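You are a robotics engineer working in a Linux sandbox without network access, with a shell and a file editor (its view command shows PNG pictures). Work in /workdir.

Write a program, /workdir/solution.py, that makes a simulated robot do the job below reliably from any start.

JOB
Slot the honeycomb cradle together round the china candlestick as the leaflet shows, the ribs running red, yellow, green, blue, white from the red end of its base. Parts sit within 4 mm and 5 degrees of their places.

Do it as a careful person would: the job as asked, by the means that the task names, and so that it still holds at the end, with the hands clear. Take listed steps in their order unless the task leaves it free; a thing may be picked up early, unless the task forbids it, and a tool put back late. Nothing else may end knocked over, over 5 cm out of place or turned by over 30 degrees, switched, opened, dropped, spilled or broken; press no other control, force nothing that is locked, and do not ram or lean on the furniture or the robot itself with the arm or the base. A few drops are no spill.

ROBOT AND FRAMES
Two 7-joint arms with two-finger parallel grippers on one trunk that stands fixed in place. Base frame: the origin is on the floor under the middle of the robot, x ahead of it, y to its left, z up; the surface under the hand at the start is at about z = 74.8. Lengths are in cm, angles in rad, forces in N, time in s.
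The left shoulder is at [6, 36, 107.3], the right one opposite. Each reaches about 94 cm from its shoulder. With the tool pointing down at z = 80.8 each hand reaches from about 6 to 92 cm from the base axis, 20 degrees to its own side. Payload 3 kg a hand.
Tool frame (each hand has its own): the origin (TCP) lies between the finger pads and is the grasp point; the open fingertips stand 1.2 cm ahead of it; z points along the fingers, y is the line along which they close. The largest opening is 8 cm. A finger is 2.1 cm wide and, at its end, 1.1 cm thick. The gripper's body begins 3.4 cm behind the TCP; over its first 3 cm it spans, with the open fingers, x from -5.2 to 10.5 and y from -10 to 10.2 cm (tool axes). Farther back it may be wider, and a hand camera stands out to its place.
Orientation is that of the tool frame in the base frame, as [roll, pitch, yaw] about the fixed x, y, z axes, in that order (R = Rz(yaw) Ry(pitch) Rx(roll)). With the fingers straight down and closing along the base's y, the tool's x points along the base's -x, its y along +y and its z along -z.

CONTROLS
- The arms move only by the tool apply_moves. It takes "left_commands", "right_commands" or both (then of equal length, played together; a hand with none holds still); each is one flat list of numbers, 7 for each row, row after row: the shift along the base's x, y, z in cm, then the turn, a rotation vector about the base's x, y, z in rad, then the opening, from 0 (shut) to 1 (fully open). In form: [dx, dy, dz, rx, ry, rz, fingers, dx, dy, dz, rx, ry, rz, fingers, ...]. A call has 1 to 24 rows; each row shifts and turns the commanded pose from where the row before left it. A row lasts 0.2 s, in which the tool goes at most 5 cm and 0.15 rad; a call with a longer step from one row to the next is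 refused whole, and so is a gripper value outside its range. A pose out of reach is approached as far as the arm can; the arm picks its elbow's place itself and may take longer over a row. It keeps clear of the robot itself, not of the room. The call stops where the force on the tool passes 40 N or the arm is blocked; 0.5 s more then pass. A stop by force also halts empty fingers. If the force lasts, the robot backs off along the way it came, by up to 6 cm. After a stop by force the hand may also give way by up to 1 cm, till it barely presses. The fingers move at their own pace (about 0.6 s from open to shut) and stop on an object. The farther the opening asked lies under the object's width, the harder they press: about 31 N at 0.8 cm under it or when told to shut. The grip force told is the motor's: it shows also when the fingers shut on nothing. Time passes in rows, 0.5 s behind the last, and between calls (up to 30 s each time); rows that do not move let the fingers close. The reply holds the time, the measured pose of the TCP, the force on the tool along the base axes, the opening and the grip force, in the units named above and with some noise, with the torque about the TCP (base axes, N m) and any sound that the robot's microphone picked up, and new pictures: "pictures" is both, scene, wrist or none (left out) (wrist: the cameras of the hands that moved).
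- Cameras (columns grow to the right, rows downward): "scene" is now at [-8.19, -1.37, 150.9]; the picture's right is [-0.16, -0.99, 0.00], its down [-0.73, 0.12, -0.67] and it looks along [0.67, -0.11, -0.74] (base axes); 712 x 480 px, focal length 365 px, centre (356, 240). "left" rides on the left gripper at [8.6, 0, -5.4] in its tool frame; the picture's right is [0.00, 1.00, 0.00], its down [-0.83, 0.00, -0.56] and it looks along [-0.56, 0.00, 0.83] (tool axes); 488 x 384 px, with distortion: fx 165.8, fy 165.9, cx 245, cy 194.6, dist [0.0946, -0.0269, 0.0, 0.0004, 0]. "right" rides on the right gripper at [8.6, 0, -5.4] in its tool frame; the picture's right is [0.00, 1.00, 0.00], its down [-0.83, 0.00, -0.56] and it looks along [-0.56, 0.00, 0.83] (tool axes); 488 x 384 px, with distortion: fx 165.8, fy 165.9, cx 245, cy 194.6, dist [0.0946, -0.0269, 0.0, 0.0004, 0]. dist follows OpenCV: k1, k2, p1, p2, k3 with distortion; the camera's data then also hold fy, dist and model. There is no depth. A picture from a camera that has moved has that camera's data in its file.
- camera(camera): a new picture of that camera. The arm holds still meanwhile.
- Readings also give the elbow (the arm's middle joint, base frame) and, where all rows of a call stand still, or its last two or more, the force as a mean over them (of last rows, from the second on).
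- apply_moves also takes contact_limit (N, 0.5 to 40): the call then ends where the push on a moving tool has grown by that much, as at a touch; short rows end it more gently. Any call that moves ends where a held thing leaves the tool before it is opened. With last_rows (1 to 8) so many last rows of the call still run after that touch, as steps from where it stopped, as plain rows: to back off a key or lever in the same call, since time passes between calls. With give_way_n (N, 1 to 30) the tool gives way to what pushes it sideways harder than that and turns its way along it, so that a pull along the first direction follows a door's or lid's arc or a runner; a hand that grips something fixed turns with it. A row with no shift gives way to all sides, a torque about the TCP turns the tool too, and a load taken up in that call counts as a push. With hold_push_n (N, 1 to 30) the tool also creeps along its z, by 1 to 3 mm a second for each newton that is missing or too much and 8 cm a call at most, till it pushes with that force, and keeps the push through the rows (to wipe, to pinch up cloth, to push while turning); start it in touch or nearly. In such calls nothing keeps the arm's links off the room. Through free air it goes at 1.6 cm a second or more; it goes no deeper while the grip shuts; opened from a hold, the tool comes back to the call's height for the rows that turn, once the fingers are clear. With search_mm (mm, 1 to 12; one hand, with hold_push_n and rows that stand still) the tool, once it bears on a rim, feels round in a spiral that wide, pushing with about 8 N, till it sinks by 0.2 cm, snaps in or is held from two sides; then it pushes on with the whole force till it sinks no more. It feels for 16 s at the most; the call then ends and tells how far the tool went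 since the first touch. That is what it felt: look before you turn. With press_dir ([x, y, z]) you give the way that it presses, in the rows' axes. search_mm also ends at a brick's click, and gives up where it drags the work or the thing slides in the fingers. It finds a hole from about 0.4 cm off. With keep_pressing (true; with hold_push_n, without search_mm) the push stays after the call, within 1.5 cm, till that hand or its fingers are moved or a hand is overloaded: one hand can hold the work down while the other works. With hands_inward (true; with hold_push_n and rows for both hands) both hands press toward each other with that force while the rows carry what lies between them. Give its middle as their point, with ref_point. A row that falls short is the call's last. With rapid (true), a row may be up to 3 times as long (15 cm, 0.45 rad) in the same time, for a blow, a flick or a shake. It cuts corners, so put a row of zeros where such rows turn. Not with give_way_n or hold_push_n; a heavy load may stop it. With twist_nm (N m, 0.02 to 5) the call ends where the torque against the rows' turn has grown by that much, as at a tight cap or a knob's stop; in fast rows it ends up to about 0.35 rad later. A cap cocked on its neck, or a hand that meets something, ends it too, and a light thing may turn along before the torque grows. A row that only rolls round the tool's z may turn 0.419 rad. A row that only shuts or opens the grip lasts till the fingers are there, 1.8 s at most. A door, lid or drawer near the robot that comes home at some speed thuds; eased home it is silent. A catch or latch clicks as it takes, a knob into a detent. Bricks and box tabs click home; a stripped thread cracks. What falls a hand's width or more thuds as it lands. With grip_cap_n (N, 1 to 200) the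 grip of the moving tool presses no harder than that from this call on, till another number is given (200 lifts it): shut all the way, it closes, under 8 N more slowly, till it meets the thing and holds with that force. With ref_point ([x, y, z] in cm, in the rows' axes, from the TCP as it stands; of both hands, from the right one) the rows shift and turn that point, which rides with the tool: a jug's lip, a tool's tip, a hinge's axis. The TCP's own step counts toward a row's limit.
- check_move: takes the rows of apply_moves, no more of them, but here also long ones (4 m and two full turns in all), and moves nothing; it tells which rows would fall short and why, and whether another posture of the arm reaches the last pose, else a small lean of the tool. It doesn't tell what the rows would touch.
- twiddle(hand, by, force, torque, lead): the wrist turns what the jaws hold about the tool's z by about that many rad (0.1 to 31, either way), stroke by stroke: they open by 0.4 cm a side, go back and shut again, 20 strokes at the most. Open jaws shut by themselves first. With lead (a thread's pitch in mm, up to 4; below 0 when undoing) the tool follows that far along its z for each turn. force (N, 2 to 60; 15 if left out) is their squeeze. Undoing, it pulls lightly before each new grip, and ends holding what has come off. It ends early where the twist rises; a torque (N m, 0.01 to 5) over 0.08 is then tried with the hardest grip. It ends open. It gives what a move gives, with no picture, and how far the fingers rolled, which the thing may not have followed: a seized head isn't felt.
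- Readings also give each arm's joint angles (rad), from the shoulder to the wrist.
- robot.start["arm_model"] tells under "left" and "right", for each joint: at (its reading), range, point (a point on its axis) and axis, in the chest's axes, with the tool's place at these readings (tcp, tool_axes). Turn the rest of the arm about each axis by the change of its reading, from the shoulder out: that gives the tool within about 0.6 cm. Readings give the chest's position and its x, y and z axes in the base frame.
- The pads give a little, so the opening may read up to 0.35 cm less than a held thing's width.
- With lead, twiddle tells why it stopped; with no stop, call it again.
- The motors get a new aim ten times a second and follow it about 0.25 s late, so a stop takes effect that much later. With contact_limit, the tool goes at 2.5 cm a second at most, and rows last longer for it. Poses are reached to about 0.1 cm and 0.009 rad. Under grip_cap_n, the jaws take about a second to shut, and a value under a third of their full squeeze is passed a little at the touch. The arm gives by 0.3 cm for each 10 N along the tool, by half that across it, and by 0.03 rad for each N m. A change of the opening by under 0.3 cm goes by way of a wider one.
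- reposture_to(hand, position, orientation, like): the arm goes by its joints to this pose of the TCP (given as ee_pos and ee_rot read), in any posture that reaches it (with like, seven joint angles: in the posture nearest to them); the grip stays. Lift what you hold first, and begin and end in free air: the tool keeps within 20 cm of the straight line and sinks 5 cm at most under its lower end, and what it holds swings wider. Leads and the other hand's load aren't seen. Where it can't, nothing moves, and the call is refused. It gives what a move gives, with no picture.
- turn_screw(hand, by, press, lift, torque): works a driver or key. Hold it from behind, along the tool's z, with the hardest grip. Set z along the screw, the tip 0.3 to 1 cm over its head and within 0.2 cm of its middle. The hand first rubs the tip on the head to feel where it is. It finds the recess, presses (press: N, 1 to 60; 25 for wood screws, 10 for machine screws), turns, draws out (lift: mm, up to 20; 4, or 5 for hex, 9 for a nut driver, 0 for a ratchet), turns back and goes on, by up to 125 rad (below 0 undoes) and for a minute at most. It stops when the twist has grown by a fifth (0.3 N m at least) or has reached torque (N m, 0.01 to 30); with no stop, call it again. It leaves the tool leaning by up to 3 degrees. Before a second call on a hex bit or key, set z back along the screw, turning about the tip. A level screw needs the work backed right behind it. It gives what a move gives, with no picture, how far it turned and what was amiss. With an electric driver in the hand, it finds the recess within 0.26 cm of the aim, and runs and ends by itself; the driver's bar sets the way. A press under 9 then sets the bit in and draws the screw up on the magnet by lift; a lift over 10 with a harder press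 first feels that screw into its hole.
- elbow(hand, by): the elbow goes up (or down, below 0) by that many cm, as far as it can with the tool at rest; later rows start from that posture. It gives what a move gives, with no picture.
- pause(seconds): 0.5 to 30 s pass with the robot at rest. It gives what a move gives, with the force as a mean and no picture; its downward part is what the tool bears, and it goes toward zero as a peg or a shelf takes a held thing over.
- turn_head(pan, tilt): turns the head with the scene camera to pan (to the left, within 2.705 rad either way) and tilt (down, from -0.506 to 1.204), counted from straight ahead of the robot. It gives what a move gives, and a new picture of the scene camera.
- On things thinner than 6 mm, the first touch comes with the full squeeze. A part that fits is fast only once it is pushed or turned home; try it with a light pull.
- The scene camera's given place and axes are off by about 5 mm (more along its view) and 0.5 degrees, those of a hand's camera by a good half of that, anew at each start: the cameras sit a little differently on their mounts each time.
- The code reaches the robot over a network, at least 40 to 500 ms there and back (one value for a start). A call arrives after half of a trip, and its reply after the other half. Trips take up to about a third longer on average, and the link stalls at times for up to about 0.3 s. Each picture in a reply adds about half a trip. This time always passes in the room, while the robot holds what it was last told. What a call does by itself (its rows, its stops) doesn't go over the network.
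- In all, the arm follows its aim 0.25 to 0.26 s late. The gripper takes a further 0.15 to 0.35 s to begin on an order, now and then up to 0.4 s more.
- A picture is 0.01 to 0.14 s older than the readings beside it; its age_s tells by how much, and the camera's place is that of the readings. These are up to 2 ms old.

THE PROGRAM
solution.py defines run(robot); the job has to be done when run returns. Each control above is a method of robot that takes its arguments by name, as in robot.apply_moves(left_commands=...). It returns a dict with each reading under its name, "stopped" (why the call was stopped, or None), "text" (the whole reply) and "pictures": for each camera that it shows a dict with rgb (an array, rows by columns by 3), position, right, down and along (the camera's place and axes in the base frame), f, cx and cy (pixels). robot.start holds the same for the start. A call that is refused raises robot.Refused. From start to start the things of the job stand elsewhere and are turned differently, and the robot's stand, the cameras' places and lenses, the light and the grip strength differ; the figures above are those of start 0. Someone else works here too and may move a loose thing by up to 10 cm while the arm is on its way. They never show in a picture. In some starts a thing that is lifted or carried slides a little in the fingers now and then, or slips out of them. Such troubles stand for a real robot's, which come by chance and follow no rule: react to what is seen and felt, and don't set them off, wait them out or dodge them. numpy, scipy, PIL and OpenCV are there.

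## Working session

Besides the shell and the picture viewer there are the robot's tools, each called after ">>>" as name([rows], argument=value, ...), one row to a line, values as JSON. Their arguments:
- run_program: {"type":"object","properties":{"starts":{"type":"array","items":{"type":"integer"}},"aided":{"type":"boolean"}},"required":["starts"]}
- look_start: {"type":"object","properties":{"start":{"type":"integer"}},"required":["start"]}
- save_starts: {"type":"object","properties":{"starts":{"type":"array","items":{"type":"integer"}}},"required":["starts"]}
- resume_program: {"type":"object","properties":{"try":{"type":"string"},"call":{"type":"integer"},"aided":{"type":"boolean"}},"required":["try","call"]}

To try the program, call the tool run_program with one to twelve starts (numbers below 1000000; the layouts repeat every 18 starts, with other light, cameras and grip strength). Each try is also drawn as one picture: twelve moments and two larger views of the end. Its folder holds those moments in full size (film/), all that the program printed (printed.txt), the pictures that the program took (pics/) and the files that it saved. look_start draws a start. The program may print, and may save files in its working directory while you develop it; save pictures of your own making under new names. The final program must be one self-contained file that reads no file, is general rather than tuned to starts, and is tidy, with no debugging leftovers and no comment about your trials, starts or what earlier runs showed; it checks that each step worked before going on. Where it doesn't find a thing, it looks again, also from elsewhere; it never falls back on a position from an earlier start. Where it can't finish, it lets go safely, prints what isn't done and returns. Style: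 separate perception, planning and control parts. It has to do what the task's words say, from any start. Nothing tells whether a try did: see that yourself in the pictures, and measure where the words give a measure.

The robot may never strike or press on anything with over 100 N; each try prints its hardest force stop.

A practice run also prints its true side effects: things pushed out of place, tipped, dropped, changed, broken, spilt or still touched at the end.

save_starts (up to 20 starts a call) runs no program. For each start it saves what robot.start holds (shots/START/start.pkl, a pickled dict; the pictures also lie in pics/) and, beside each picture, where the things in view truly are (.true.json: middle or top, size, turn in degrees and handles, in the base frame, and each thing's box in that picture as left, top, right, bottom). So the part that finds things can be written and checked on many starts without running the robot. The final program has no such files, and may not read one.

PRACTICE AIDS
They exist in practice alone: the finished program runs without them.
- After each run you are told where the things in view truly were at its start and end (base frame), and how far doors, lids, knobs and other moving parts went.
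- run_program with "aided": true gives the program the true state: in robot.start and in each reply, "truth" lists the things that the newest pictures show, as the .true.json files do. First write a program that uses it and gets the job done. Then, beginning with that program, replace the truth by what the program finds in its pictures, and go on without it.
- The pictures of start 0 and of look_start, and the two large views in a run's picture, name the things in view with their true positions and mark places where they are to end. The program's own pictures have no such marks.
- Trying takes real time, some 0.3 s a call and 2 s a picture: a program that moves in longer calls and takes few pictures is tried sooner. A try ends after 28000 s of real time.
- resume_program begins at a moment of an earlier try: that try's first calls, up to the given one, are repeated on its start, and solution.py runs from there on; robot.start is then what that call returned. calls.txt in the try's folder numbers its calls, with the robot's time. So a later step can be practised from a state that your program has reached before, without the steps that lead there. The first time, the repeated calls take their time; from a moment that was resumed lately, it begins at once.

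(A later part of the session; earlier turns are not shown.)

```bash
cd /workdir; cat src/f_job.py; cat dev/mkdev.sh dev/mk.sh dev/trace.py dev/recorder.py; ls dev runs
```

```text
# ======================================================================================================
# The job
# ======================================================================================================

# Views of a hand's half of the bench: ahead of the base, outward, the camera's height, the tool's turn and tilt.
# The many different turns are what tells how the camera sits on the hand.
SURVEY = ((-2, 28, 21, 0, 22), (4, 22, 23, 0, 0), (14, 10, 24, 30, 0), (0, 0, 22, 70, 10), (-2, 26, 20, 90, 34),
          (10, 25, 23, 135, 22), (20, 28, 24, 180, 34), (17, 17, 24, 180, 22), (16, 2, 24, 170, 22), (0, 4, 20, 150, 10))
ENTRY = {"wall": 1.5, "lower": 9.2, "stick": 7.1, "upper": 4.2, "rail": 2.2}  # from the first touch to the seat
NUDGES = ((0, 0), (0.25, 0), (-0.25, 0), (0, 0.25), (0, -0.25), (0.55, 0), (-0.55, 0))


class Job:
    def __init__(self, robot):
        self.arms = Arms(robot)
        self.bench = None
        self.mounts = {}
        self.parked = set()

    # ---------------------------------------------------------------------------------- getting about

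    def travel(self, hand, pose, opening=None, load=None, grasp=None):
        """Takes a hand to a pose by a clear route, and tells whether it got there."""
        widest = max(self.arms.width(hand), opening or 0.0)
        way = route(hand, self.arms.pose(hand), pose, self.bench, widest, load, grasp)
        if way is None or not self.arms.can_follow(hand, way):
            return False
        self.parked.discard(hand)
        return self.arms.move(hand, way, 4.5 if load is None else 3.0, opening)

    def park(self, hand):
        if hand in self.parked:
            return
        if not self.travel(hand, parking(hand, self.bench.cradle[1, 3]), 8.0):
            self.arms.rise(hand, max(2.0, self.bench.level + 24 - self.arms.pose(hand)[2, 3]))
            self.arms.untwist(hand)
            if not self.travel(hand, parking(hand, self.bench.cradle[1, 3]), 8.0):
                return
        self.arms.untwist(hand)
        self.parked.add(hand)

    def go(self, hand, pose, opening=None):
        self.park(OTHER[hand])
        return self.travel(hand, pose, opening)

    # ---------------------------------------------------------------------------------- looking

    def view(self, hand):
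        return View(self.arms.picture(hand), self.arms.pose(hand), self.arms.width(hand), self.mounts.get(hand))

    def look(self, hand, point, height, yaw=None, tilt=34.0):
        """A list with one view of a point, or with none where the hand cannot get there."""
        yaw = split_yaw(hand, self.arms.pose(hand))[0] if yaw is None else yaw
        for _ in range(2):
            for pose in itertools.islice(viewpoints(hand, point, height, self.bench, yaw, tilt), 10):
                if self.go(hand, pose, 8.0):
                    return [self.view(hand)]
            self.park(hand)
        return []

    def look_round(self, hand, ahead=0.0):
        return [view for x, y, height, yaw, tilt in SURVEY for view in
                self.look(hand, self.bench.spot(x + ahead, y * SIDE[hand], 0), height, -yaw * SIDE[hand], tilt)]

    def look_closely(self, hand, part, yaw=None):
        """Views from either side of a part."""
        across = part.pose[:3, 1] * np.sign(part.pose[:3, 1] @ (part.top - SHOULDER[hand]))
        views = self.look(hand, part.top + 4 * across, 14.0, yaw)
        short = min([0.0] + [(view.eye - part.top) @ across - 4 for view in views])
        return views + self.look(hand, part.top + (short - 4) * across, 14.0)

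    def survey(self):
        """Finds the base with the head's camera, and then everything else with those on the hands."""
        for hand in HANDS:
            x, y, z = self.arms.pose(hand)[:3, 3]
            self.arms.move(hand, [shift(min(x, 45), y, max(z, 108)) @ DOWN, parking(hand, 0.0)])
        base = find_base([View(self.arms.picture("scene"))], WORK_AREA)
        for pan, tilt in ((0.0, 0.8), (0.4, 0.9), (-0.4, 0.9), (0.0, 1.1)):
            base = base or find_base([View(self.arms.turn_head(pan, tilt))], WORK_AREA)
        if base is None:
            raise GiveUp("the base is not to be seen")
        self.bench = bench = Bench(base)
        bench.fixtures = [bench.blanket(8.0), likely_leaflet(bench)]
        views, clouds = {hand: self.look_round(hand) for hand in reversed(HANDS)}, []
        for hand in HANDS:
            if len(views[hand]) < 5:
                raise GiveUp(f"the {hand} hand cannot get to look at the bench")
            mount, cloud = calibrate(views[hand])
            clouds.append(cloud)
            for view in views[hand]:
                view.camera = view.tool @ mount
        read_bench(bench, views)
        self.mounts = {hand: inverse(views[hand][0].tool) @ views[hand][0].camera for hand in HANDS}
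        leaflet = find_leaflet(np.vstack(clouds), bench)
        bench.fixtures = [likely_leaflet(bench) if leaflet is None else leaflet]

    def search(self, part):
        """Looks for a part that is not where it was: round that place first, then all over the bench."""
        last, part.pose = part.pose, None
        if last is not None:
            x, y, _ = last[:3, 3]
            hand = "left" if y > self.bench.cradle[1, 3] else "right"
            views = [view for dx, dy in ((-8, -7), (-8, 7), (6, 7), (6, -7), (0, 0))
                     for view in self.look(hand, np.array([x + dx, y + dy, self.bench.level]), 23.0)]
            find_parts(self.bench, views, (x - 26, x + 26, y - 26, y + 26), [part] * (len(views) > 1))
        for ahead in (0.0, 7.0):
            if part.pose is None:
                views = [view for hand in HANDS for view in self.look_round(hand, ahead)]
                find_parts(self.bench, views, self.bench.area, [part] * (len(views) > 1))
        if part.pose is None:
            raise GiveUp(f"the {part.name} is not to be seen standing on the bench")

    # ---------------------------------------------------------------------------------- handling

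    def choose(self, part, goals, hands=HANDS):
        """The best transfer that the arm can follow from where it is, or None."""
        for plan in transfers(part, goals, self.bench, hands)[:60]:
            self.park(OTHER[plan.hand])
            there = route(plan.hand, self.arms.pose(plan.hand), plan.approach, self.bench, 8.0)
            onward = there and self.onward(part, plan)
            if onward and self.arms.can_follow(plan.hand, there + onward):
                return plan
        return None

    def onward(self, part, plan):
        """The waypoints of a transfer from the grasp on, or None."""
        way = route(plan.hand, plan.lifted, plan.hover(ENTRY[part.kind]), self.bench, plan.opening, part, plan.grasp)
        return way and [plan.pick, plan.lifted, *way, plan.place]

    def prepare(self, part, goals):
        """Plans a transfer and measures the part afresh for it.  Returns None where that has to be tried again."""
        if part.pose is None:
            self.search(part)
        plan = self.choose(part, goals)
        if plan is None:
            for hand in HANDS:
                self.park(hand)
            return None
        views = self.look_closely(plan.hand, part, split_yaw(plan.hand, plan.pick)[0])
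        seen = replace(part)
        if not views or settle(seen, views, self.bench.placed(part)) < SURE:
            self.search(part)
            return None
        seen.pose = levelled(seen.pose)
        plan.source, part.pose = seen.pose @ inverse(part.pose) @ plan.source, seen.pose
        return plan

    def pick_up(self, part, plan, least_support):
        """Tells whether the part hangs in the fingers.  If not, they are empty and clear."""
        arms, hand = self.arms, plan.hand
        if not self.go(hand, plan.approach, plan.opening):
            self.park(hand)
            return False
        arms.align(hand, plan.approach)
        onward = self.onward(part, plan)
        if not (onward and arms.can_follow(hand, onward)
                and support_near(part, self.view(hand), self.bench.placed(part)) > least_support):
            arms.rise(hand, 5.0)
            self.park(hand)
            return False
        if arms.feel(hand, plan.pick, 5.0, 0.5) < 0.5:
            arms.grip(hand, 0.0)
            if self.holds(hand, part) and any(arms.feel(hand, plan.lifted, limit, 0.6) < 0.8 for limit in (12.0, 20.0)):
                if self.holds(hand, part):
                    return True
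            else:
                arms.feel(hand, plan.pick, 6.0)
        arms.grip(hand, plan.opening)
        arms.rise(hand, 6.0)
        self.search(part)
        return False

    def holds(self, hand, part):
        return 0.7 < self.arms.width(hand) / part.width < 1.25

    def lower(self, hand, part, place, nudges):
        """Lets the held part down to a place, trying a little to the sides where it catches.  Tells if it is down."""
        arms, near_enough = self.arms, 1.8 if part.kind == "stick" else 0.95
        for along, across in nudges:
            target = shift(*place.goal[:3, :2] @ (along, across)) @ place.place
            if along or across:
                arms.feel(hand, raised(arms.pose(hand), 0.7), 15.0)
                arms.feel(hand, raised(target, arms.pose(hand)[2, 3] - target[2, 3]), 4.0)
            for limit in (5.0,) if part.kind == "stick" else (6.0, 8.0, 12.0, 16.0):
                arms.feel(hand, raised(target, -0.3), limit)
                above = arms.pose(hand)[2, 3] - target[2, 3]
                if above < 0.25:
                    break
            if above < near_enough:
                return True
        return False

    def let_go(self, hand, part, clearance):
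        self.arms.grip(hand, self.arms.width(hand) + (0.45 if part.kind == "stick" else SLACK + 0.1))
        self.arms.rise(hand, clearance)

    def deliver(self, part, plan):
        """Takes the held part to its goal and tells whether it was left there.  If not, it is put back."""
        arms, hand, hover = self.arms, plan.hand, plan.hover(ENTRY[part.kind])
        arrived = self.travel(hand, hover, None, part, plan.grasp)
        if arrived and self.holds(hand, part):
            arms.align(hand, hover)
            nudges = [(0, side) for side in (0, 0.13, -0.13, 0.26, -0.26)] if part.kind == "stick" else NUDGES
            if self.lower(hand, part, plan, nudges) and self.holds(hand, part):
                self.let_go(hand, part, ENTRY[part.kind] + 2.5)
                return True
            arms.feel(hand, hover, 20.0, 0.6)
        if self.holds(hand, part):
            back = replace(plan, goal=plan.source)
            if not self.travel(hand, back.hover(1.0), None, part, plan.grasp):
                raise GiveUp(f"the {part.name} can neither be set in nor be put back")
            arms.align(hand, back.hover(1.0))
            self.lower(hand, part, back, NUDGES)
        else:
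            part.pose = arms.pose(hand) @ inverse(plan.grasp)
        self.let_go(hand, part, 6.0)
        self.search(part)
        return False

    def transfer(self, part, goals):
        """Takes a part to one of the goals.  Returns that goal and the hand that did it."""
        for attempt in range(6):
            plan = self.prepare(part, goals)
            if plan and self.pick_up(part, plan, 0.7 * SURE / (1 + attempt)) and self.deliver(part, plan):
                part.pose = min(goals, key=lambda goal: np.linalg.norm(goal[:3, 3] - plan.goal[:3, 3]))
                return plan.hand
        raise GiveUp(f"the {part.name} could not be moved")

    def push(self, hand, start, end, limit):
        """Goes to start with shut fingers, pushes toward end and draws back.  Tells whether the hand got there."""
        above = raised(start, 5.0)
        if not self.go(hand, above, 0.0):
            return False
        self.arms.align(hand, above)
        if self.arms.feel(hand, start, 4.0, 0.6) < 0.4:
            self.arms.feel(hand, end, limit, 0.2)
            self.arms.move(hand, [start], 1.0)
        self.arms.rise(hand, 6.0)
        return True

    def correct(self, hand, part, seat, error):
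        """Presses a board down where it stands high, or shoves the candlestick along to its place."""
        if part.kind == "stick":
            pushes, limit = stick_shoves(seat, error[0, 3]), 4.0
        else:
            ends = apply(seat @ error, part.shape.bounds * (1, 0, 0))
            pushes, limit = [(raised(tool, 1.6), raised(tool, -0.4)) for tool in
                             tamping_poses(hand, part, seat, ends[ends[:, 2].argmax()], self.bench)[:8]], 16.0
        for start, end in pushes:
            if reachable(hand, start) and self.push(hand, start, end, limit):
                return

    # ---------------------------------------------------------------------------------- the leaflet's steps

    def free_rails(self):
        """Stands a rail elsewhere if the growing cradle would shut it in."""
        for rail in [part for part in self.bench.parts if part.kind == "rail" and part.pose is not None]:
            if shut_in(rail, rail.pose, self.bench):
                spots = [spot for spot in standing_spots(self.bench) if not shut_in(rail, spot, self.bench)]
                if spots:
                    hand = self.transfer(rail, spots)
                    if settle(rail, self.look_closely(hand, rail), self.bench.placed(rail)) < SURE:
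                        self.search(rail)

    def fit(self, part):
        """Sets a part into the cradle and makes sure that it sits there."""
        taken = [other.pose for other in self.bench.parts if other.seated and other.kind == part.kind]
        places = [self.bench.cradle @ seat for seat in seats(part.kind, part.colour)]
        places = [place for place in places if not any(np.allclose(place, pose) for pose in taken)]
        hand = self.transfer(part, sorted(places, key=lambda place: -place[0, 3]))
        for attempt in range(4):
            views = self.look_closely(hand, part)
            error = seat_error(part, part.pose, views, self.bench.placed(part)) if views else None
            if error is not None:
                part.seated = sits_within(part, error, 0.22 if attempt < 2 and part.kind == "stick" else 0.36)
                if part.seated:
                    return
                self.correct(hand, part, part.pose, error)
        raise GiveUp(f"the {part.name} does not sit in its place")

    def assemble(self):
        self.survey()
        self.free_rails()
        for kind in ("wall", "lower", "stick", "upper", "rail"):
            parts = [part for part in self.bench.parts if part.kind == kind]
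            if kind in ("wall", "rail"):
                parts.sort(key=lambda part: np.inf if part.pose is None else part.pose[0, 3])
            for part in parts:
                self.fit(part)

    def finish(self):
        """Sets down whatever a hand still holds, and takes both hands away."""
        for hand in HANDS if self.bench else ():
            if self.arms.opening[hand] == 0 and self.arms.width(hand) > 0.5:
                self.arms.feel(hand, raised(self.arms.pose(hand), -25.0), 4.0, 0.6)
                self.arms.grip(hand, self.arms.width(hand) + SLACK)
                self.arms.rise(hand, 12.0)
            self.park(hand)


def run(robot):
    job = Job(robot)
    try:
        job.assemble()
        print("The cradle stands round the candlestick.")
    except (GiveUp, robot.Refused) as trouble:
        parts = job.bench.parts if job.bench else []
        print(f"Stopped: {trouble}.  Not in place:", ", ".join(p.name for p in parts if not p.seated) or "all parts")
    job.finish()
#!/bin/sh
cd /workdir; dev/mk.sh src/a_head.py src/b_kit.py src/c_perception.py src/d_plan.py src/e_control.py src/f_job.py dev/recorder.py dev/trace.py
#!/bin/sh
cd /workdir; for f in "$@"; do cat $f; echo; echo; done > solution.py; python3 -c "import solution"
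# ---------------------------------------------------------------- development trace
import time as _time
DEBUG = type('Sink', (), {'append': lambda s, x: None})()
KIND={'wall':'wall','lower':'lower','upper':'upper','rail':'rail','candlestick':'stick','cradle base':'base'}
def kind_of(t):
    for k,v in KIND.items():
        if k in t['name']: return v,(t['name'].split('-')[0] if 'taped' in t['name'] else '')
def _report(rec, word, part, pose=None):
    pose = part.pose if pose is None else pose
    L=[t for t in rec.truth or [] if kind_of(t)==(part.kind,part.colour)]
    if pose is None or not L: return print('  ', word, part.name, 'no pose' if pose is None else pose[:3, 3])
    c=apply(pose,[0,0,BOARD[part.kind][1]/2 if part.kind in BOARD else 0]); t=min(L,key=lambda t:np.linalg.norm(t['centre']-c)); d=t['centre']-c
    print('  ',word,part.name,'true off',d,'yaw',t['yaw'],round(heading(pose[:3,0]),1),'tilt',t.get('tilt'),'!!!' if np.linalg.norm(d)>0.3 else '')
_plain_run = run
def run(robot):
    np.set_printoptions(suppress=True,linewidth=200,precision=2,legacy='1.25')
    rec=Recorder(robot); out=sys.stdout; sys.stdout=open('dev.txt','w',buffering=1); notes=[]
    def wrap(name, after=None, tag=True):
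        f=getattr(Job,name)
        def g(self,*a,**k):
            old=rec.tag; rec.job=self
            if tag: rec.tag=name
            if name in('fit','search','correct'): print('=====',name,[x.name for x in a if isinstance(x,Part)])
            if name in('search','correct'): notes.append((name,[x.name for x in a if isinstance(x,Part)][0]))
            try: r=f(self,*a,**k)
            finally: rec.tag=old
            if after: after(self,r,*a)
            if name in('pick_up','deliver','prepare','lower') and not r: print('   FAILED',name); notes.append((name,[x.name for x in a if isinstance(x,Part)][0]))
            return r
        setattr(Job,name,g)
    def plan(s,p,part,goals,*a):
        if p is None: return print('   NO PLAN')
        h=p.hand; G=p.grasp
        print('   plan',h,'at',G[:3,3],'z',G[:3,2],'yaw',round(split_yaw(h,p.pick)[0]),round(split_yaw(h,p.place)[0]),'lean',np.degrees(p.source[:2,2]),np.degrees(p.goal[:2,2]),'cost',round(p.cost,1),'stretch',round(stretch(h,p.pick),1),round(stretch(h,p.place),1),'bend',round(bend(h,p.pick),2),round(bend(h,p.place),2))
    def surveyed(s,r):
        rec.truth=rec.known
        for p in [s.bench.base]+s.bench.parts: _report(rec,'survey',p)
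        print('   mounts',[s.mounts[h][:3,3] for h in HANDS])
    for n in('park','search','lower','correct','free_rails','let_go','look_closely'): wrap(n)
    wrap('survey',surveyed); wrap('choose',plan,False); wrap('prepare',lambda s,r,part,g:_report(rec,'prepared',part)); wrap('pick_up'); wrap('deliver')
    wrap('fit',lambda s,r,part:_report(rec,'RESULT',part))
    cases=[]; plain_view=Job.view
    def view(self,hand):
        v=plain_view(self,hand); v.index=len(rec.log)-1; v.hand=hand; return v
    Job.view=view
    pp=lambda p:(p.kind,p.colour,p.pose.copy())
    vv=lambda vs:[(v.index,v.hand,v.camera.copy(),v.tool.copy()) for v in vs]
    G=globals(); f1,f2,f3=seat_error,support_near,settle
    def g1(part,seat,views,others): cases.append(('seat',(part.kind,part.colour,seat.copy()),vv(views),[pp(o) for o in others])); return f1(part,seat,views,others)
    def g2(part,view,others): cases.append(('still',pp(part),vv([view]),[pp(o) for o in others])); return f2(part,view,others)
    def g3(part,views,others,*a):
        if rec.tag!='prepare': return f3(part,views,others,*a)
        cases.append(('settle',pp(part),vv(views),[pp(o) for o in others])); r=f3(part,views,others,*a); print('   settle',round(r,2)); return r
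    G.update(seat_error=g1,support_near=g2,settle=g3)
    try: _plain_run(rec)
    finally:
        rec.save(); pickle.dump(cases,open('cases.pkl','wb')); sys.stdout.close(); sys.stdout=out
        print(notes,[l[:200] for l in open('dev.txt') if l.startswith(('Stopped','The cradle'))],rec.n,'calls',round(_time.process_time()),'s cpu')


# ---------------------------------------------------------------- development recorder
import pickle, sys
class Recorder:
    def __init__(s, robot):
        s.r = robot; s.Refused = robot.Refused; s.log = []; s.tag = ''; s.start = robot.start
        s.truth = robot.start.get('truth'); s.n = 0; s.known = []; s.keep('start', {}, robot.start); s.last = {}
    def keep(s, name, args, o):
        e = {k: v for k, v in o.items() if k != 'pictures'}
        e['pictures'] = {c: dict(p, rgb=cv2.imencode('.png', p['rgb'])[1]) for c, p in (o.get('pictures') or {}).items()}
        if o.get('truth') is not None: 
            s.truth = o['truth']; s.known = o['truth'] + [t for t in s.known if not any(u['name'] == t['name'] and np.linalg.norm(np.subtract(u['centre'], t['centre'])) < 1 for u in o['truth'])]
        s.log.append(dict(call=name, args=args, tag=s.tag, reply=e))
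    def __getattr__(s, name):
        def call(**args):
            s.n += 1
            try: o = getattr(s.r, name)(**args)
            except s.Refused as e:
                print('   REFUSED', name, e); raise
            s.keep(name, args, o)
            if name == 'apply_moves':
                h = 'left' if 'left_commands' in args else 'right'
                extra = [l for l in o['text'].split('\n') if not l.startswith(('left', 'right', 'time', 'chest', 'head'))]
                print(f"  #{s.n} {o['time_s']:.1f} {h[0]} {s.tag} n{len(args[h+'_commands'])//7}", o[h+'_ee_pos'], 'F', o.get(h+'_mean force', o[h+'_ft_force']), o[h+'_ft_torque'], 'w', o[h+'_grip_width'], o[h+'_gripper_force'], 'q', np.round(o[h+'_joint angles'], 1), ' '.join(extra)[:200])
            if name == 'reposture_to': print('   REPOSTURE', args['hand'], o[args['hand']+'_joint angles'])
            if name == 'check_move' and 'fall short' in o['text']: print('   check', o['text'][:160].replace('\n', ' '))
            return o
        return call
    def save(s):
        pickle.dump(s.log, open('log.pkl', 'wb'))
dev:
board.py
cal.pkl
cal0_left.npy
cal0_right.npy
cal2.pkl
cases.py
data.py
elbow.py
exp6.py
hist.py
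job7.py
job8.py
lib0.py
lib1.py
lib2.py
logshow.py
mk.sh
mkdev.sh
ortho.py
plantest.py
recorder.py
sfm.py
shelf.py
show.py
t1.py
t2.py
t3.py
t_ba.py
t_cal.py
t_col.py
t_det.py
t_feat.py
t_feat2.py
t_hand.py
t_loc.py
t_lu.py
t_ov.py
t_prop.py
t_rim.py
t_seat.py
tl.py
trace.py
util.py

runs:
002_start0
003_start0
004_start0
004_start18
005_start10
005_start13
005_start17
005_start5
006_start1
006_start17
006_start2
006_start5
007_start0
007_start1
007_start14
007_start15
007_start4
007_start7
008_start10
008_start11
008_start12
008_start13
008_start16
008_start2
008_start3
008_start5
008_start6
008_start9
009_start16
009_start3
010_start19
010_start20
010_start22
010_start23
010_start24
010_start25
010_start26
010_start29
010_start32
010_start36
```

```bash
cd /workdir; sed -n 1,200p runs/010_start25/dev.txt | cut -c1-230 | grep -v "survey n" | head -90; cat dev/plantest.py dev/cases.py dev/hist.py dev/logshow.py dev/t_seat.py
```

```text
  #5 8.1 l park n4 [37.04, 40.02, 116.99] F [0.09, -0.69, -0.18] [0.03, 0.0, -0.03] w 8.02 0.0 q [ 0.  -0.8 -0.1  2.5 -0.1  1.4 -0. ] 
  #37 42.5 r park n22 [37.38, -53.06, 116.99] F [-0.52, -0.51, 0.26] [0.01, -0.01, 0.01] w 8.02 0.0 q [-0.5 -0.6 -0.   2.4 -0.   1.4 -0.5] 
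lowerness [[-23. -67. -39. -33. -19.]
 [ 22.  92.  45.  51.  27.]]
963 1026 foot [ 89.23 -15.81  74.  ] normal [ 0.86 -0.09 -0.5 ] span 37.29844055567059 ends [90.76 -0.44 74.  ] [ 87.07 -37.56  74.  ]
   survey base true off [-0.04 -0.06 -0.  ] yaw -90.0 -90.0 tilt 0 
   survey side wall true off [-0.08 -0.06  0.14] yaw -90.0 90.2 tilt 0 
   survey side wall true off [-0.05 -0.02  0.17] yaw -90.0 90.1 tilt 0 
   survey red lower rib true off [-0.01 -0.02  0.02] yaw 0.0 0.1 tilt 0 
   survey yellow lower rib true off [0.   0.04 0.05] yaw 0.0 -0.1 tilt 0 
   survey green lower rib true off [-0.01 -0.03  0.05] yaw 0.0 0.1 tilt 0 
   survey blue lower rib true off [-0.01 -0.04  0.03] yaw 0.0 0.1 tilt 0 
   survey white lower rib true off [-0.03 -0.01 -0.01] yaw 0.0 -0.2 tilt 0 
   survey candlestick true off [-0.05  0.02  0.02] yaw -9.0 -90.2 tilt 90 
   survey red upper rib true off [-0.03 -0.09  0.08] yaw 0.0 0.2 tilt 0 
   survey yellow upper rib true off [-0.01  0.03  0.16] yaw 0.0 -0.0 tilt 0 
   survey green upper rib true off [-0.03 -0.02  0.1 ] yaw 0.0 -0.0 tilt 0 
   survey blue upper rib true off [-0.06 -0.02 -0.04] yaw 0.0 -0.1 tilt 0 
   survey white upper rib true off [-0.05 -0.06  0.13] yaw 0.0 0.1 tilt 0 
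   survey top rail true off [-0.1  -0.02  0.17] yaw -90.0 90.1 tilt 0 
   survey top rail true off [-0.09 -0.    0.19] yaw -90.0 90.1 tilt 0 
   mounts [array([ 8.88, -0.08, -5.06]), array([ 8.53,  0.04, -5.36])]
===== fit ['side wall']
   plan left at [2.25 0.   8.4 ] z [-0.  0. -1.] yaw -90 -90 lean [-9.59  0.06] [0.49 0.05] cost 6.0 stretch 68.2 63.2 bend 0.82 0.89
  #71 113.0 l look_closely n10 [85.07, 14.17, 88.43] F [0.58, 0.47, 0.27] [0.01, -0.02, -0.03] w 8.02 0.1 q [ 0.2  1.   0.2  1.2 -0.9  0.8 -1.7] 
  #74 115.2 l look_closely n5 [76.2, 13.62, 88.83] F [-1.26, 0.21, -0.35] [0.04, -0.03, -0.01] w 8.02 0.1 q [ 0.2  0.7  0.2  1.6 -1.1  0.7 -1.5] 
   settle 0.18
   prepared side wall true off [-0.07 -0.05  0.22] yaw -90.0 90.2 tilt 0 
  #77 119.2 l pick_up n12 [84.18, 18.8, 87.21] F [0.29, -0.14, 0.2] [0.03, 0.02, -0.04] w 4.9 0.1 q [ 0.   1.   0.4  1.1 -0.4  0.9 -1.2] 
  #78 120.6 l pick_up n4 [84.17, 18.91, 87.31] F [-0.18, -0.12, -0.04] [-0.04, 0.0, 0.04] w 4.9 0.0 q [ 0.   1.   0.4  1.1 -0.4  0.9 -1.2] 
  #79 122.1 l pick_up n4 [84.04, 18.74, 87.24] F [0.15, 0.01, 0.41] [-0.01, 0.01, 0.01] w 4.9 0.0 q [ 0.   1.   0.3  1.1 -0.4  0.9 -1.1] 
   still 0.1
  #82 125.5 l pick_up n9 [84.16, 18.89, 82.86] F [0.2, 1.0, 0.6] [-0.01, -0.06, 0.06] w 4.9 0.0 q [ 0.   1.1  0.3  1.1 -0.4  0.8 -1.2] 
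  #83 127.3 l pick_up n3 [84.25, 18.88, 83.0] F [-0.47, 0.48, 2.79] [-0.02, -0.12, 0.0] w 0.92 26.9 q [ 0.   1.1  0.3  1.1 -0.4  0.9 -1.2] 
  #84 128.9 l pick_up n4 [83.82, 18.71, 85.17] F [-0.2, -0.3, 0.3] [0.04, 0.02, -0.01] w 0.92 26.9 q [ 0.   1.   0.3  1.1 -0.4  0.9 -1.2] 
  #86 133.4 l deliver n15 [63.3, -7.12, 87.78] F [0.4, 0.8, -0.5] [0.02, -0.01, -0.02] w 0.92 27.1 q [ 0.3  0.8  0.5  1.5 -0.4  1.  -0.7] 
  #87 134.8 l deliver n4 [63.48, -7.18, 87.81] F [0.03, -0.06, 0.0] [-0.01, -0.01, -0.01] w 0.92 27.0 q [ 0.3  0.8  0.5  1.5 -0.4  1.  -0.7] 
  #88 136.0 l deliver n3 [63.48, -7.18, 87.89] F [-0.11, 0.01, 0.04] [0.01, -0.03, 0.0] w 0.92 26.8 q [ 0.3  0.8  0.5  1.4 -0.4  1.  -0.7] 
  #89 138.4 l lower n9 [63.25, -7.08, 84.56] F [0.2, 0.5, 1.5] [0.13, 0.02, 0.01] w 0.92 26.9 q [ 0.3  0.9  0.4  1.5 -0.4  0.9 -0.7] 
  #90 140.0 l let_go n3 [63.23, -7.12, 84.46] F [0.01, -0.01, 0.81] [0.0, -0.01, 0.0] w 1.82 0.1 q [ 0.3  0.8  0.4  1.5 -0.4  0.9 -0.7] 
  #91 141.4 l let_go n4 [63.24, -7.25, 88.47] F [0.7, -0.6, 1.0] [0.01, 0.04, 0.03] w 1.82 0.0 q [ 0.3  0.8  0.5  1.5 -0.4  1.  -0.7] 
  #93 146.2 l look_closely n12 [62.73, -12.03, 90.3] F [-0.07, -0.07, 0.31] [-0.01, 0.03, 0.0] w 8.0 0.0 q [ 0.6  0.8  0.3  1.4 -1.   1.  -1.3] 
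  #96 148.6 l look_closely n5 [54.01, -12.17, 90.26] F [-0.82, 0.32, -0.19] [0.02, -0.02, 0.05] w 8.0 0.0 q [ 0.6  0.6  0.4  1.7 -1.   1.  -1.1] 
   seat side wall [ 0.06 -0.19 -0.29] [ 0.12 -0.29 -0.02] 0.23
   RESULT side wall true off [-0.18 -0.06 -0.05] yaw -90.0 -90.0 tilt 0 
===== fit ['side wall']
   plan left at [6.75 0.   8.4 ] z [-0.  0. -1.] yaw -90 -90 lean [-10.24  -0.11] [0.49 0.05] cost 7.0 stretch 70.1 69.1 bend 0.89 1.08
  #100 157.8 l look_closely n13 [87.87, 13.88, 88.61] F [0.68, 0.1, -0.17] [-0.03, 0.0, 0.01] w 8.0 0.0 q [ 0.2  1.1  0.3  1.  -0.9  0.8 -1.8] 
  #103 160.3 l look_closely n5 [79.13, 13.82, 88.62] F [-0.81, -0.19, -0.05] [0.03, 0.0, -0.01] w 8.0 0.0 q [ 0.2  0.8  0.2  1.5 -1.   0.7 -1.6] 
   settle 0.02
===== search ['side wall']
  #106 163.0 l search n5 [75.43, 6.43, 89.96] F [-0.33, -0.45, 0.1] [0.0, 0.01, -0.02] w 8.0 0.2 q [ 0.2  0.7  0.3  1.5 -1.   0.8 -1.5] 
  #109 165.8 l search n7 [75.48, 20.36, 89.87] F [0.07, 0.7, -0.04] [0.0, -0.05, -0.02] w 8.0 0.1 q [ 0.1  0.6  0.2  1.8 -1.1  0.6 -1.5] 
  #112 168.6 l search n7 [89.25, 20.7, 90.13] F [0.93, -0.12, 0.47] [0.03, -0.01, 0.03] w 8.0 0.0 q [ 0.1  1.   0.3  1.1 -0.9  0.8 -1.9] 
  #115 171.4 l search n7 [88.72, 9.62, 89.89] F [-0.22, -0.79, -0.21] [-0.01, 0.01, 0.01] w 8.0 0.1 q [ 0.1  1.1  0.4  1.  -0.9  0.6 -2.3] 
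  #118 174.3 l search n7 [83.18, 13.42, 90.23] F [-0.28, 0.19, -0.17] [0.03, -0.05, 0.0] w 8.0 0.0 q [ 0.2  0.9  0.2  1.3 -0.9  0.7 -1.7] 
  #121 187.5 l search n24 [73.76, 18.24, 88.95] F [-0.6, -0.3, 0.5] [0.05, 0.03, 0.0] w 8.0 0.1 q [ 0.1  0.7  0.1  1.6 -0.1  0.9  0.2] 
  #122 189.3 l search n6 [73.24, 18.56, 88.96] F [-0.23, -0.04, 0.24] [-0.02, 0.02, 0.02] w 8.0 0.0 q [ 0.2  0.9  0.1  1.1 -0.   1.5  0.3] 
  #125 191.8 l search n6 [72.55, 12.43, 93.99] F [0.02, -0.66, 0.12] [0.0, 0.01, 0.02] w 8.0 0.0 q [ 0.2  0.6  0.1  1.5 -0.1  1.   0.4] 
  #128 197.8 l search n24 [78.96, 0.47, 93.55] F [0.0, -0.2, 0.1] [0.01, 0.03, -0.01] w 8.0 0.1 q [ 0.2  1.   0.5  1.  -0.6  1.1 -2.5] 
  #129 198.8 l search n2 [78.96, 0.47, 93.54] F [-0.16, 0.03, -0.1] [-0.03, -0.02, -0.02] w 8.0 0.1 q [ 0.2  1.   0.5  1.  -0.6  1.1 -2.5] 
  #132 203.7 l search n17 [68.67, -9.96, 92.79] F [-0.1, -0.23, 0.14] [-0.01, 0.0, 0.0] w 8.0 0.0 q [ 0.5  0.9  0.3  1.  -0.3  1.2 -0.5] 
  #135 207.9 l search n14 [66.27, 10.66, 87.04] F [0.07, 0.36, 0.22] [0.02, 0.01, -0.03] w 8.0 0.1 q [ 0.4  0.8  0.2  1.5 -0.6  1.3 -0.7] 
  #138 211.0 l search n9 [73.58, 10.7, 91.04] F [0.17, -0.35, 0.28] [-0.01, 0.0, -0.03] w 8.0 0.1 q [ 0.2  0.7  0.3  1.6 -0.7  0.9 -1.5] 
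  #141 213.4 l search n6 [82.78, 15.59, 90.87] F [0.53, 0.47, 0.23] [-0.02, -0.02, -0.02] w 8.0 0.0 q [ 0.1  0.8  0.2  1.4 -0.9  0.7 -1.7] 
  #144 216.4 l search n8 [78.71, 7.43, 92.25] F [-0.23, -0.49, 0.43] [0.04, -0.04, 0.03] w 8.0 0.0 q [ 0.   0.8  0.5  1.5 -0.8  0.7 -2.3] 
  #147 218.9 l search n6 [78.17, -5.25, 91.9] F [-0.09, -0.44, 0.39] [0.0, -0.03, 0.01] w 8.0 0.0 q [ 0.2  1.   0.6  1.1 -0.8  0.8 -2.6] 
  #150 222.2 l search n10 [64.8, -7.34, 89.76] F [-0.19, -0.23, -0.58] [0.03, 0.02, 0.0] w 8.0 0.2 q [ 0.3  0.8  0.5  1.5 -0.6  1.  -1.6] 
  #153 227.9 l park n22 [36.88, 40.28, 116.89] F [-0.29, 1.01, 0.25] [-0.01, 0.0, -0.01] w 8.0 0.0 q [-0.4 -0.8  0.2  2.5  0.1  1.4 -0.3] 
  #155 231.6 r search n14 [72.97, -37.24, 89.07] F [0.61, 0.24, -0.02] [-0.01, -0.01, -0.02] w 8.02 0.1 q [-0.2  0.8  0.2  1.2 -0.1  1.5  0.1] 
  #158 234.2 r search n6 [72.67, -31.6, 94.0] F [-0.01, 0.24, -0.11] [0.0, 0.01, 0.01] w 8.02 0.1 q [-0.2  0.5  0.3  1.7 -0.2  0.9  0.2] 
  #161 236.8 r search n7 [82.18, -19.39, 94.62] F [0.21, 0.43, 0.41] [-0.02, -0.03, 0.04] w 8.02 0.1 q [ 0.   0.9  0.3  1.  -0.3  1.3 -0.2] 
  #164 240.0 r search n9 [69.51, -6.0, 91.64] F [-0.33, 0.44, -0.05] [-0.02, 0.0, 0.03] w 8.02 0.0 q [ 0.1  0.8  0.4  1.4 -0.4  1.2 -0.5] 
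  #167 244.2 r search n14 [66.47, -29.72, 86.95] F [0.06, -0.47, -0.86] [0.01, 0.0, 0.01] w 8.02 0.1 q [-0.   0.6  0.3  1.8 -0.8  1.1 -0.8] 
  #170 247.4 r search n9 [73.59, -29.48, 91.18] F [0.16, 0.38, 0.45] [0.0, 0.03, 0.0] w 8.02 0.1 q [-0.3  0.5  0.4  1.8 -0.8  0.7 -1.6] 
  #173 250.0 r search n6 [82.66, -34.28, 91.13] F [0.44, -0.32, 0.1] [0.0, 0.0, 0.0] w 8.02 0.1 q [-0.3  0.7  0.4  1.6 -1.1  0.6 -1.8] 
  #176 252.8 r search n8 [78.89, -26.53, 92.06] F [-0.25, 0.54, 0.18] [0.0, -0.02, 0.01] w 8.02 0.2 q [-0.5  0.7  0.7  1.7 -0.8  0.6 -2.5] 
  #179 255.7 r search n7 [77.71, -10.19, 91.89] F [-0.45, 0.62, 0.37] [-0.04, 0.04, -0.01] w 8.02 0.1 q [-0.1  0.8  0.6  1.5 -0.9  0.8 -2.1] 
  #182 258.2 r search n6 [64.89, -11.53, 89.76] F [-0.89, -0.24, -0.3] [0.01, 0.0, -0.01] w 8.02 0.0 q [-0.2  0.6  0.7  1.9 -0.7  0.8 -1.7] 
   prepared side wall true off [0.87 0.02 0.05] yaw -90.0 89.9 tilt 12 !!!
   FAILED prepare
  #185 281.5 r park n22 [36.67, -53.4, 116.55] F [-0.5, -0.48, 0.41] [0.01, 0.04, 0.0] w 8.02 0.1 q [-0.9 -0.7  0.3  2.4  0.2  1.4 -0.7] 
   plan left at [6.75 0.   8.4 ] z [-0.  0. -1.] yaw -90 -90 lean [-7.72  0.02] [0.49 0.05] cost 6.0 stretch 69.6 69.1 bend 0.92 1.08
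  #188 288.5 l look_closely n24 [66.41, 2.34, 116.77] F [-0.8, 0.2, 0.3] [0.03, -0.01, 0.0] w 8.0 0.1 q [-0.1  0.6  0.9  1.2 -0.5  1.6 -0.9] 
  #189 292.7 l look_closely n18 [86.33, 13.49, 88.62] F [0.73, 0.35, -0.04] [0.01, -0.03, -0.01] w 8.0 0.0 q [-0.   1.1  0.6  1.1 -1.3  1.  -1.7] 
  #192 295.1 l look_closely n5 [77.56, 13.96, 88.5] F [-1.18, -0.03, -0.3] [-0.03, -0.01, 0.0] w 8.0 0.0 q [-0.1  0.8  0.6  1.6 -1.3  0.9 -1.4] 
   settle 0.06
===== search ['side wall']
  #195 297.8 l search n5 [73.9, 6.29, 89.88] F [-0.48, -0.26, 0.17] [0.01, 0.0, 0.02] w 8.0 0.0 q [-0.   0.8  0.7  1.6 -1.3  1.  -1.4] 
  #198 300.6 l search n7 [75.8, 18.42, 90.18] F [0.21, 0.44, -0.23] [0.04, 0.02, 0.01] w 8.0 0.0 q [-0.1  0.8  0.6  1.5 -1.2  1.2 -1.1] 
import sys,time; sys.path.insert(0,'/workdir/dev')
from util import *
from sol import *
cal=pickle.load(open('/workdir/dev/cal.pkl','rb'))
for run in sys.argv[1:]:
    R=records(run); n=max(k for k,r in enumerate(R) if r['tag']=='survey')+1; P=truth_parts(R,n)
    B=Bench([p for p in P if p.kind=='base'][0]); B.fixtures=[B.blanket(8),likely_leaflet(B)]; print(run,B.cradle[:3,3])
    own=B.parts; t=time.time()
    for h in HANDS:
        at=parking(h,B.cradle[1,3]); o=[]
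        for x,y,H,yaw,tilt in SURVEY:
            for k,M in enumerate(itertools.islice(viewpoints(h,B.spot(x,y*SIDE[h],0),H,B,-yaw*SIDE[h],tilt),10)):
                w=route(h,at,M,B,8)
                if w: at=M; o.append((k,len(w),round(split_yaw(h,M)[0]),round(np.degrees(np.arccos(-M[2,2]))))); break
            else: o.append(None)
        print('  ',h,o,'%.0fs'%(time.time()-t))
    B.parts=[p for p in P if p.kind!='base']; B.fixtures=[find_leaflet(np.vstack([cal[run,h][1] for h in HANDS]),B)]
    def show(p,goals):
        t0=time.time(); o=transfers(p,goals,B); t1=time.time()
        for k,plan in enumerate(o[:60]):
            h=plan.hand;G=plan.grasp
            b=route(h,plan.lifted,plan.hover(ENTRY[p.kind]),B,plan.opening,p,G); a=b and route(h,parking(h,B.cradle[1,3]),plan.approach,B,8)
            if a:
                print('  ',p.name,h[0],k,'of',len(o),'at',G[0,3].round(1),'tilt',round(np.degrees(np.arccos(-G[2,2]))),'yaw',round(split_yaw(h,plan.pick)[0]),round(split_yaw(h,plan.place)[0]),'lean',round(np.degrees(np.arccos(min(1,plan.source[2,2])))),'cost',round(plan.cost,1),'bend',round(bend(h,plan.pick),2),round(bend(h,plan.place),2),'t %.0f %.0f'%(t1-t0,time.time()-t1),len(b),round(b[0][2,3]-76.3))
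                p.pose=min(goals,key=lambda g:np.linalg.norm(g[:3,3]-plan.goal[:3,3])); return
        print('  ',p.name,'NONE',len(o))
    for r in [p for p in B.parts if p.kind=='rail']:
        if shut_in(r,r.pose,B):
            sp=[s for s in standing_spots(B) if not shut_in(r,s,B)]; print('   stage',len(sp)); show(r,sp)
    for kind in ('wall','lower','stick','upper','rail'):
        parts=sorted([p for p in B.parts if p.kind==kind],key=lambda p:COLOURS.index(p.colour) if p.colour else p.pose[0,3])
        for i,p in enumerate(parts): show(p,[B.cradle@seats(kind,p.colour)[i if kind in('wall','rail') else 0]])
from util import *
from sol import *
def load(run,kinds):
    L=pickle.load(open(f'/workdir/runs/{run}/log.pkl','rb')); out=[]
    for kind,p,vs,others in pickle.load(open(f'/workdir/runs/{run}/cases.pkl','rb')):
        if kind not in kinds or not vs: continue
        views=[]
        for i,h,cam,tool in vs:
            pic=L[i]['reply']['pictures'][h]; v=View(dict(pic,rgb=cv2.imdecode(pic['rgb'],1)),tool,[e['reply'][h+'_grip_width'] for e in L[:i+1] if h+'_grip_width' in e['reply']][-1]); v.camera=cam; v.index=i; views.append(v)
        part=Part(*p); T=[t for i,*_ in vs for t in L[i]['reply'].get('truth') or [] if kind_of(t)==p[:2]]
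        t=min(T,key=lambda t:np.linalg.norm(truth_pose(t)[:3,3]-part.pose[:3,3])) if T else None
        out.append((part,views,[Part(*o) for o in others],t))
    return out
R10=[f'010_start{s}' for s in (36,19,20,22,23,24,25,26,29,32)]
import sys,pickle
L=pickle.load(open(f'/workdir/runs/{sys.argv[1]}/log.pkl','rb')); last=None
for i,e in enumerate(L):
    T=[t for t in e['reply'].get('truth') or [] if sys.argv[2] in t['name']]
    s=sorted((tuple(round(x,1) for x in t['centre']),t['yaw'],t.get('tilt')) for t in T)
    if s and s!=last and (len(sys.argv)<4 or int(sys.argv[3])<=i<=int(sys.argv[4])): print(i,e['tag'],s); last=s
"""python3 dev/logshow.py run out scale cols tags|indices...   (tag or tag:n or tag:a-b)"""
import sys,pickle,cv2,numpy as np
def pictures(run):
    L=pickle.load(open(f'runs/{run}/log.pkl','rb')); out=[]
    for i,e in enumerate(L):
        for c,p in e['reply']['pictures'].items(): out.append((i,e['tag'],c,p))
    return out
def sheet(ims,out,scale,cols):
    H=max(i.shape[0] for i in ims);W=max(i.shape[1] for i in ims)
    ims=[cv2.copyMakeBorder(i,0,H-i.shape[0],0,W-i.shape[1],0) for i in ims]
    while len(ims)%cols: ims.append(np.zeros_like(ims[0]))
    im=np.vstack([np.hstack(ims[r:r+cols]) for r in range(0,len(ims),cols)])
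    cv2.imwrite(out,cv2.resize(im,None,fx=scale,fy=scale,interpolation=cv2.INTER_CUBIC if scale>1 else cv2.INTER_AREA)[...,::-1])
if __name__=='__main__':
    run,out,scale,cols=sys.argv[1:5]; P=pictures(run); sel=[]
    for a in sys.argv[5:]:
        if a.isdigit(): sel+=[p for p in P if p[0]==int(a)]; continue
        t,_,r=a.partition(':'); Q=[p for p in P if p[1]==t]
        if r: lo,_,hi=r.partition('-'); Q=Q[int(lo):int(hi or lo)+1]
        sel+=Q
    ims=[]
    for i,t,c,p in sel:
        im=cv2.imdecode(p['rgb'],1); cv2.putText(im,f'{i} {t} {c}',(4,14),0,0.45,(255,255,0),1); ims.append(im)
    sheet(ims,'v/'+out+'.png',float(scale),int(cols))
import sys,time; sys.path.insert(0,'/workdir/dev')
from cases import *
import collections
def A(part,seat,views,others): return seat_error(part,seat,views,others)
def B(part,seat,views,others):
    best=None
    for k,slide in enumerate((False,True)):
        trial=replace(part,pose=seat)
        if slide: slide_to_fit([trial], views, others, (0.8, 0.3, 0.8, 0.0, 0.04, 0.0))
        adjust([[trial]], views, others, (0.4, 0.4, 0.4, 0.01, 0.015, 0.02))
        s=support(trial,views,others)*(1 if slide else 1.08)
        if best is None or s>best[0]: best=s,trial
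    return inverse(seat)@best[1].pose if best[0]>SURE else None
out=collections.defaultdict(list)
for run in R10:
    for part,views,others,t in load(run,['seat']):
        true=truth_pose(t)
        if (true[:3,0]@part.pose[:3,0])<0: true=true@turn('z',180)
        half=part.shape.bounds[1,0]
        for name,D in (('0',np.eye(4)),('z.5',shift(z=.5)),('end.9',shift(z=.45)@turn('y',-np.degrees(.45/half))),('z1.6',shift(z=1.6))):
            seat=true@inverse(D)
            for f in (A,B):
                e=f(part,seat,views,others)
                P=np.array([(-half,0,0),(0,0,0),(half,0,0)])
                out[part.kind,name,f.__name__].append(np.full(5,np.nan) if e is None else np.r_[(apply(e,P)-P)[:,2].max(),e[2,3],e[0,3],e[1,3],0])
for k in sorted(out):
    a=np.array(out[k]); ok=~np.isnan(a[:,0])
    print(k,len(a),'none',(~ok).sum(),*(f'{n} {np.percentile(a[ok,i],[0,50,100])}' for i,n in enumerate(('zmax','zmid','x','y')) if ok.any()))
```

```bash
cd /workdir; grep -n "left the tool" runs/*/dev.txt runs/*/printed.txt | cut -c1-330; sed -n '/white lower rib.\]/,+22p' runs/010_start20/dev.txt | cut -c1-300 | head -40; cat dev/util.py | head -80; ls runs/010_start20
```

```text
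runs/008_start16/dev.txt:558:  #614 746.3 l carry n7 [71.7, 7.61, 91.16] F [-0.3, 0.0, -0.4] [0.03, 0.01, -0.04] w 0.01 30.8 q [ 1.5 -0.8  1.  -0.8] stops so far: 2 stopped in row 5 (left hand): the held thing left the tool; the commanded pose is now the measured one
runs/010_start20/dev.txt:203:  #268 466.7 l deliver n24 [64.66, 6.59, 93.35] F [-1.2, -0.6, -1.1] [0.03, -0.04, -0.07] w 0.0 20.9 q [ 0.5  0.8  0.1  1.3 -0.3  1.6 -0.4] stopped in row 13 (left hand): the held thing left the tool; the commanded pose is now the measured one
===== fit ['white lower rib']
   plan left at [7.25 0.   4.2 ] z [-0.47  0.   -0.88] yaw 0 -180 lean [ 0.01 -0.43] [0.23 0.04] cost 8.4 stretch 66.9 60.3 bend 1.41 0.35
  #252 440.6 l look_closely n24 [61.39, 2.66, 88.69] F [-0.8, -0.1, -0.4] [-0.01, 0.03, -0.02] w 7.97 0.1 q [ 0.5  0.5  0.   1.8 -0.   0.8  0.1] 
  #253 444.1 l look_closely n14 [66.21, 17.82, 84.6] F [0.17, 0.43, -0.01] [-0.02, -0.01, -0.01] w 7.97 0.1 q [ 0.2  0.8 -0.   1.4  0.4  1.4  0.5] 
  #256 448.1 l look_closely n11 [66.06, 21.29, 84.67] F [0.09, 0.3, -0.11] [-0.02, 0.0, -0.04] w 7.97 0.0 q [ 0.3  0.9 -0.   1.3 -0.1  1.5 -0.2] 
   settle 0.23
   prepared white lower rib true off [-0.04 -0.05 -0.14] yaw 0.0 0.0 tilt 0 
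  #259 451.9 l pick_up n7 [68.8, 19.19, 82.02] F [-0.1, 0.0, -1.2] [-0.02, -0.01, 0.02] w 1.8 0.1 q [ 0.2  0.9 -0.   1.2  0.1  1.4  0.2] 
  #260 453.2 l pick_up n3 [68.89, 18.98, 82.0] F [-0.1, -0.14, -0.17] [0.02, 0.0, -0.01] w 1.8 0.1 q [ 0.2  0.9 -0.   1.2  0.1  1.4  0.2] 
  #261 454.8 l pick_up n4 [68.68, 19.0, 82.06] F [0.0, -0.25, 0.29] [-0.01, 0.02, 0.01] w 1.8 0.0 q [ 0.2  0.9 -0.   1.2  0.1  1.4  0.2] 
   still 0.21
  #264 458.6 l pick_up n6 [68.8, 19.07, 79.1] F [-0.9, 0.6, 0.1] [-0.01, 0.04, -0.03] w 1.8 0.0 q [ 0.2  1.  -0.   1.2  0.1  1.4  0.2] 
  #265 460.3 l pick_up n3 [68.8, 19.08, 79.1] F [-0.13, -0.05, -0.11] [0.0, -0.01, -0.02] w 0.94 26.9 q [ 0.2  1.  -0.   1.2  0.1  1.4  0.2] 
  #266 462.1 l pick_up n5 [68.81, 19.0, 81.65] F [0.4, 0.0, -0.4] [-0.01, 0.04, 0.02] w 0.94 27.0 q [ 0.2  0.9 -0.   1.2  0.1  1.4  0.2] 
  #268 466.7 l deliver n24 [64.66, 6.59, 93.35] F [-1.2, -0.6, -1.1] [0.03, -0.04, -0.07] w 0.0 20.9 q [ 0.5  0.8  0.1  1.3 -0.3  1.6 -0.4] stopped in row 13 (left hand): the held thing left the tool; the commanded pose is now the measured one
  #269 468.5 l let_go n3 [64.67, 6.75, 93.39] F [0.15, 0.05, 0.06] [-0.01, 0.01, -0.01] w 0.99 0.0 q [ 0.5  0.8  0.1  1.3 -0.3  1.6 -0.4] 
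  #270 470.2 l let_go n5 [64.62, 6.7, 99.45] F [-0.5, -0.9, 0.0] [-0.03, 0.02, -0.01] w 0.99 0.1 q [ 0.5  0.7  0.1  1.2 -0.3  1.7 -0.4] 
===== search ['white lower rib']
  #272 473.7 l search n7 [56.19, 0.55, 90.01] F [-0.26, -0.34, -0.72] [0.01, 0.03, 0.03] w 8.01 0.0 q [ 0.6  0.8  0.1  1.4 -0.3  1.6 -0.3] 
  #275 476.9 l search n7 [56.05, 14.7, 90.15] F [-0.01, 0.43, -0.34] [0.03, -0.04, 0.04] w 8.01 0.1 q [ 0.4  0.5  0.1  1.8 -0.3  1.4 -0.4] 
  #278 480.1 l search n7 [70.14, 14.51, 90.06] F [0.44, 0.01, 0.51] [-0.01, -0.01, -0.01] w 8.01 0.0 q [ 0.4  1.   0.   1.  -0.4  1.7 -0.5] 
  #281 483.1 l search n7 [67.02, -0.41, 89.98] F [0.18, -0.68, 0.01] [0.02, -0.01, 0.01] w 8.01 0.0 q [ 0.6  1.   0.1  1.  -0.5  1.6 -0.8] 
  #284 486.0 l search n6 [61.07, 6.73, 90.2] F [-0.54, 0.51, -0.04] [-0.01, -0.02, -0.02] w 8.01 0.2 q [ 0.5  0.6  0.1  1.6 -0.5  1.3 -0.7] 
from data import *
S=build()
KIND={'wall':'wall','lower':'lower','upper':'upper','rail':'rail','candlestick':'stick','cradle base':'base'}
def kind_of(t):
    for k,v in KIND.items():
        if k in t['name']: return v,(t['name'].split('-')[0] if 'taped' in t['name'] else '')
def truth_pose(t):
    c=t['centre']
    if 'cand' in t['name'] or 'base' in t['name']: return S.shift(*c)@S.turn('z',-90)
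    return S.shift(c[0],c[1],c[2]-t['size'][2]/2)@S.turn('z',t['yaw'])
def truth_parts(R,upto=None,since=0):
    """truth of all things as of record number upto (positions persist when unseen)"""
    known=[]
    for r in R[since:upto]:
        for key in {kind_of(t) for t in r['truth'] or [] if kind_of(t)}:
            new=[S.Part(*key,truth_pose(t)) for t in r['truth'] if kind_of(t)==key]
            old=[p for p in known if (p.kind,p.colour)==key]; n=2 if key[0] in('wall','rail') else 1
            old.sort(key=lambda p:-min(np.linalg.norm(p.pose[:3,3]-q.pose[:3,3]) for q in new))
            known=[p for p in known if (p.kind,p.colour)!=key]+new+old[:n-len(new)]
    return known
def overlay(view,parts,others=(),scale=3):
    im=cv2.resize(np.clip(view.image*1.15,0,255).astype(np.uint8),None,fx=scale,fy=scale,interpolation=cv2.INTER_CUBIC)
    sc=S.EdgeScan(parts,[view],others,1)
    for u,v in view.pixels(sc.points)[0]: cv2.circle(im,(int((u+.5)*scale),int((v+.5)*scale)),1,(0,255,255),-1)
    return im
calls.txt
cases.pkl
dev.txt
film
film.png
log.pkl
pics
printed.txt
solution.py
```

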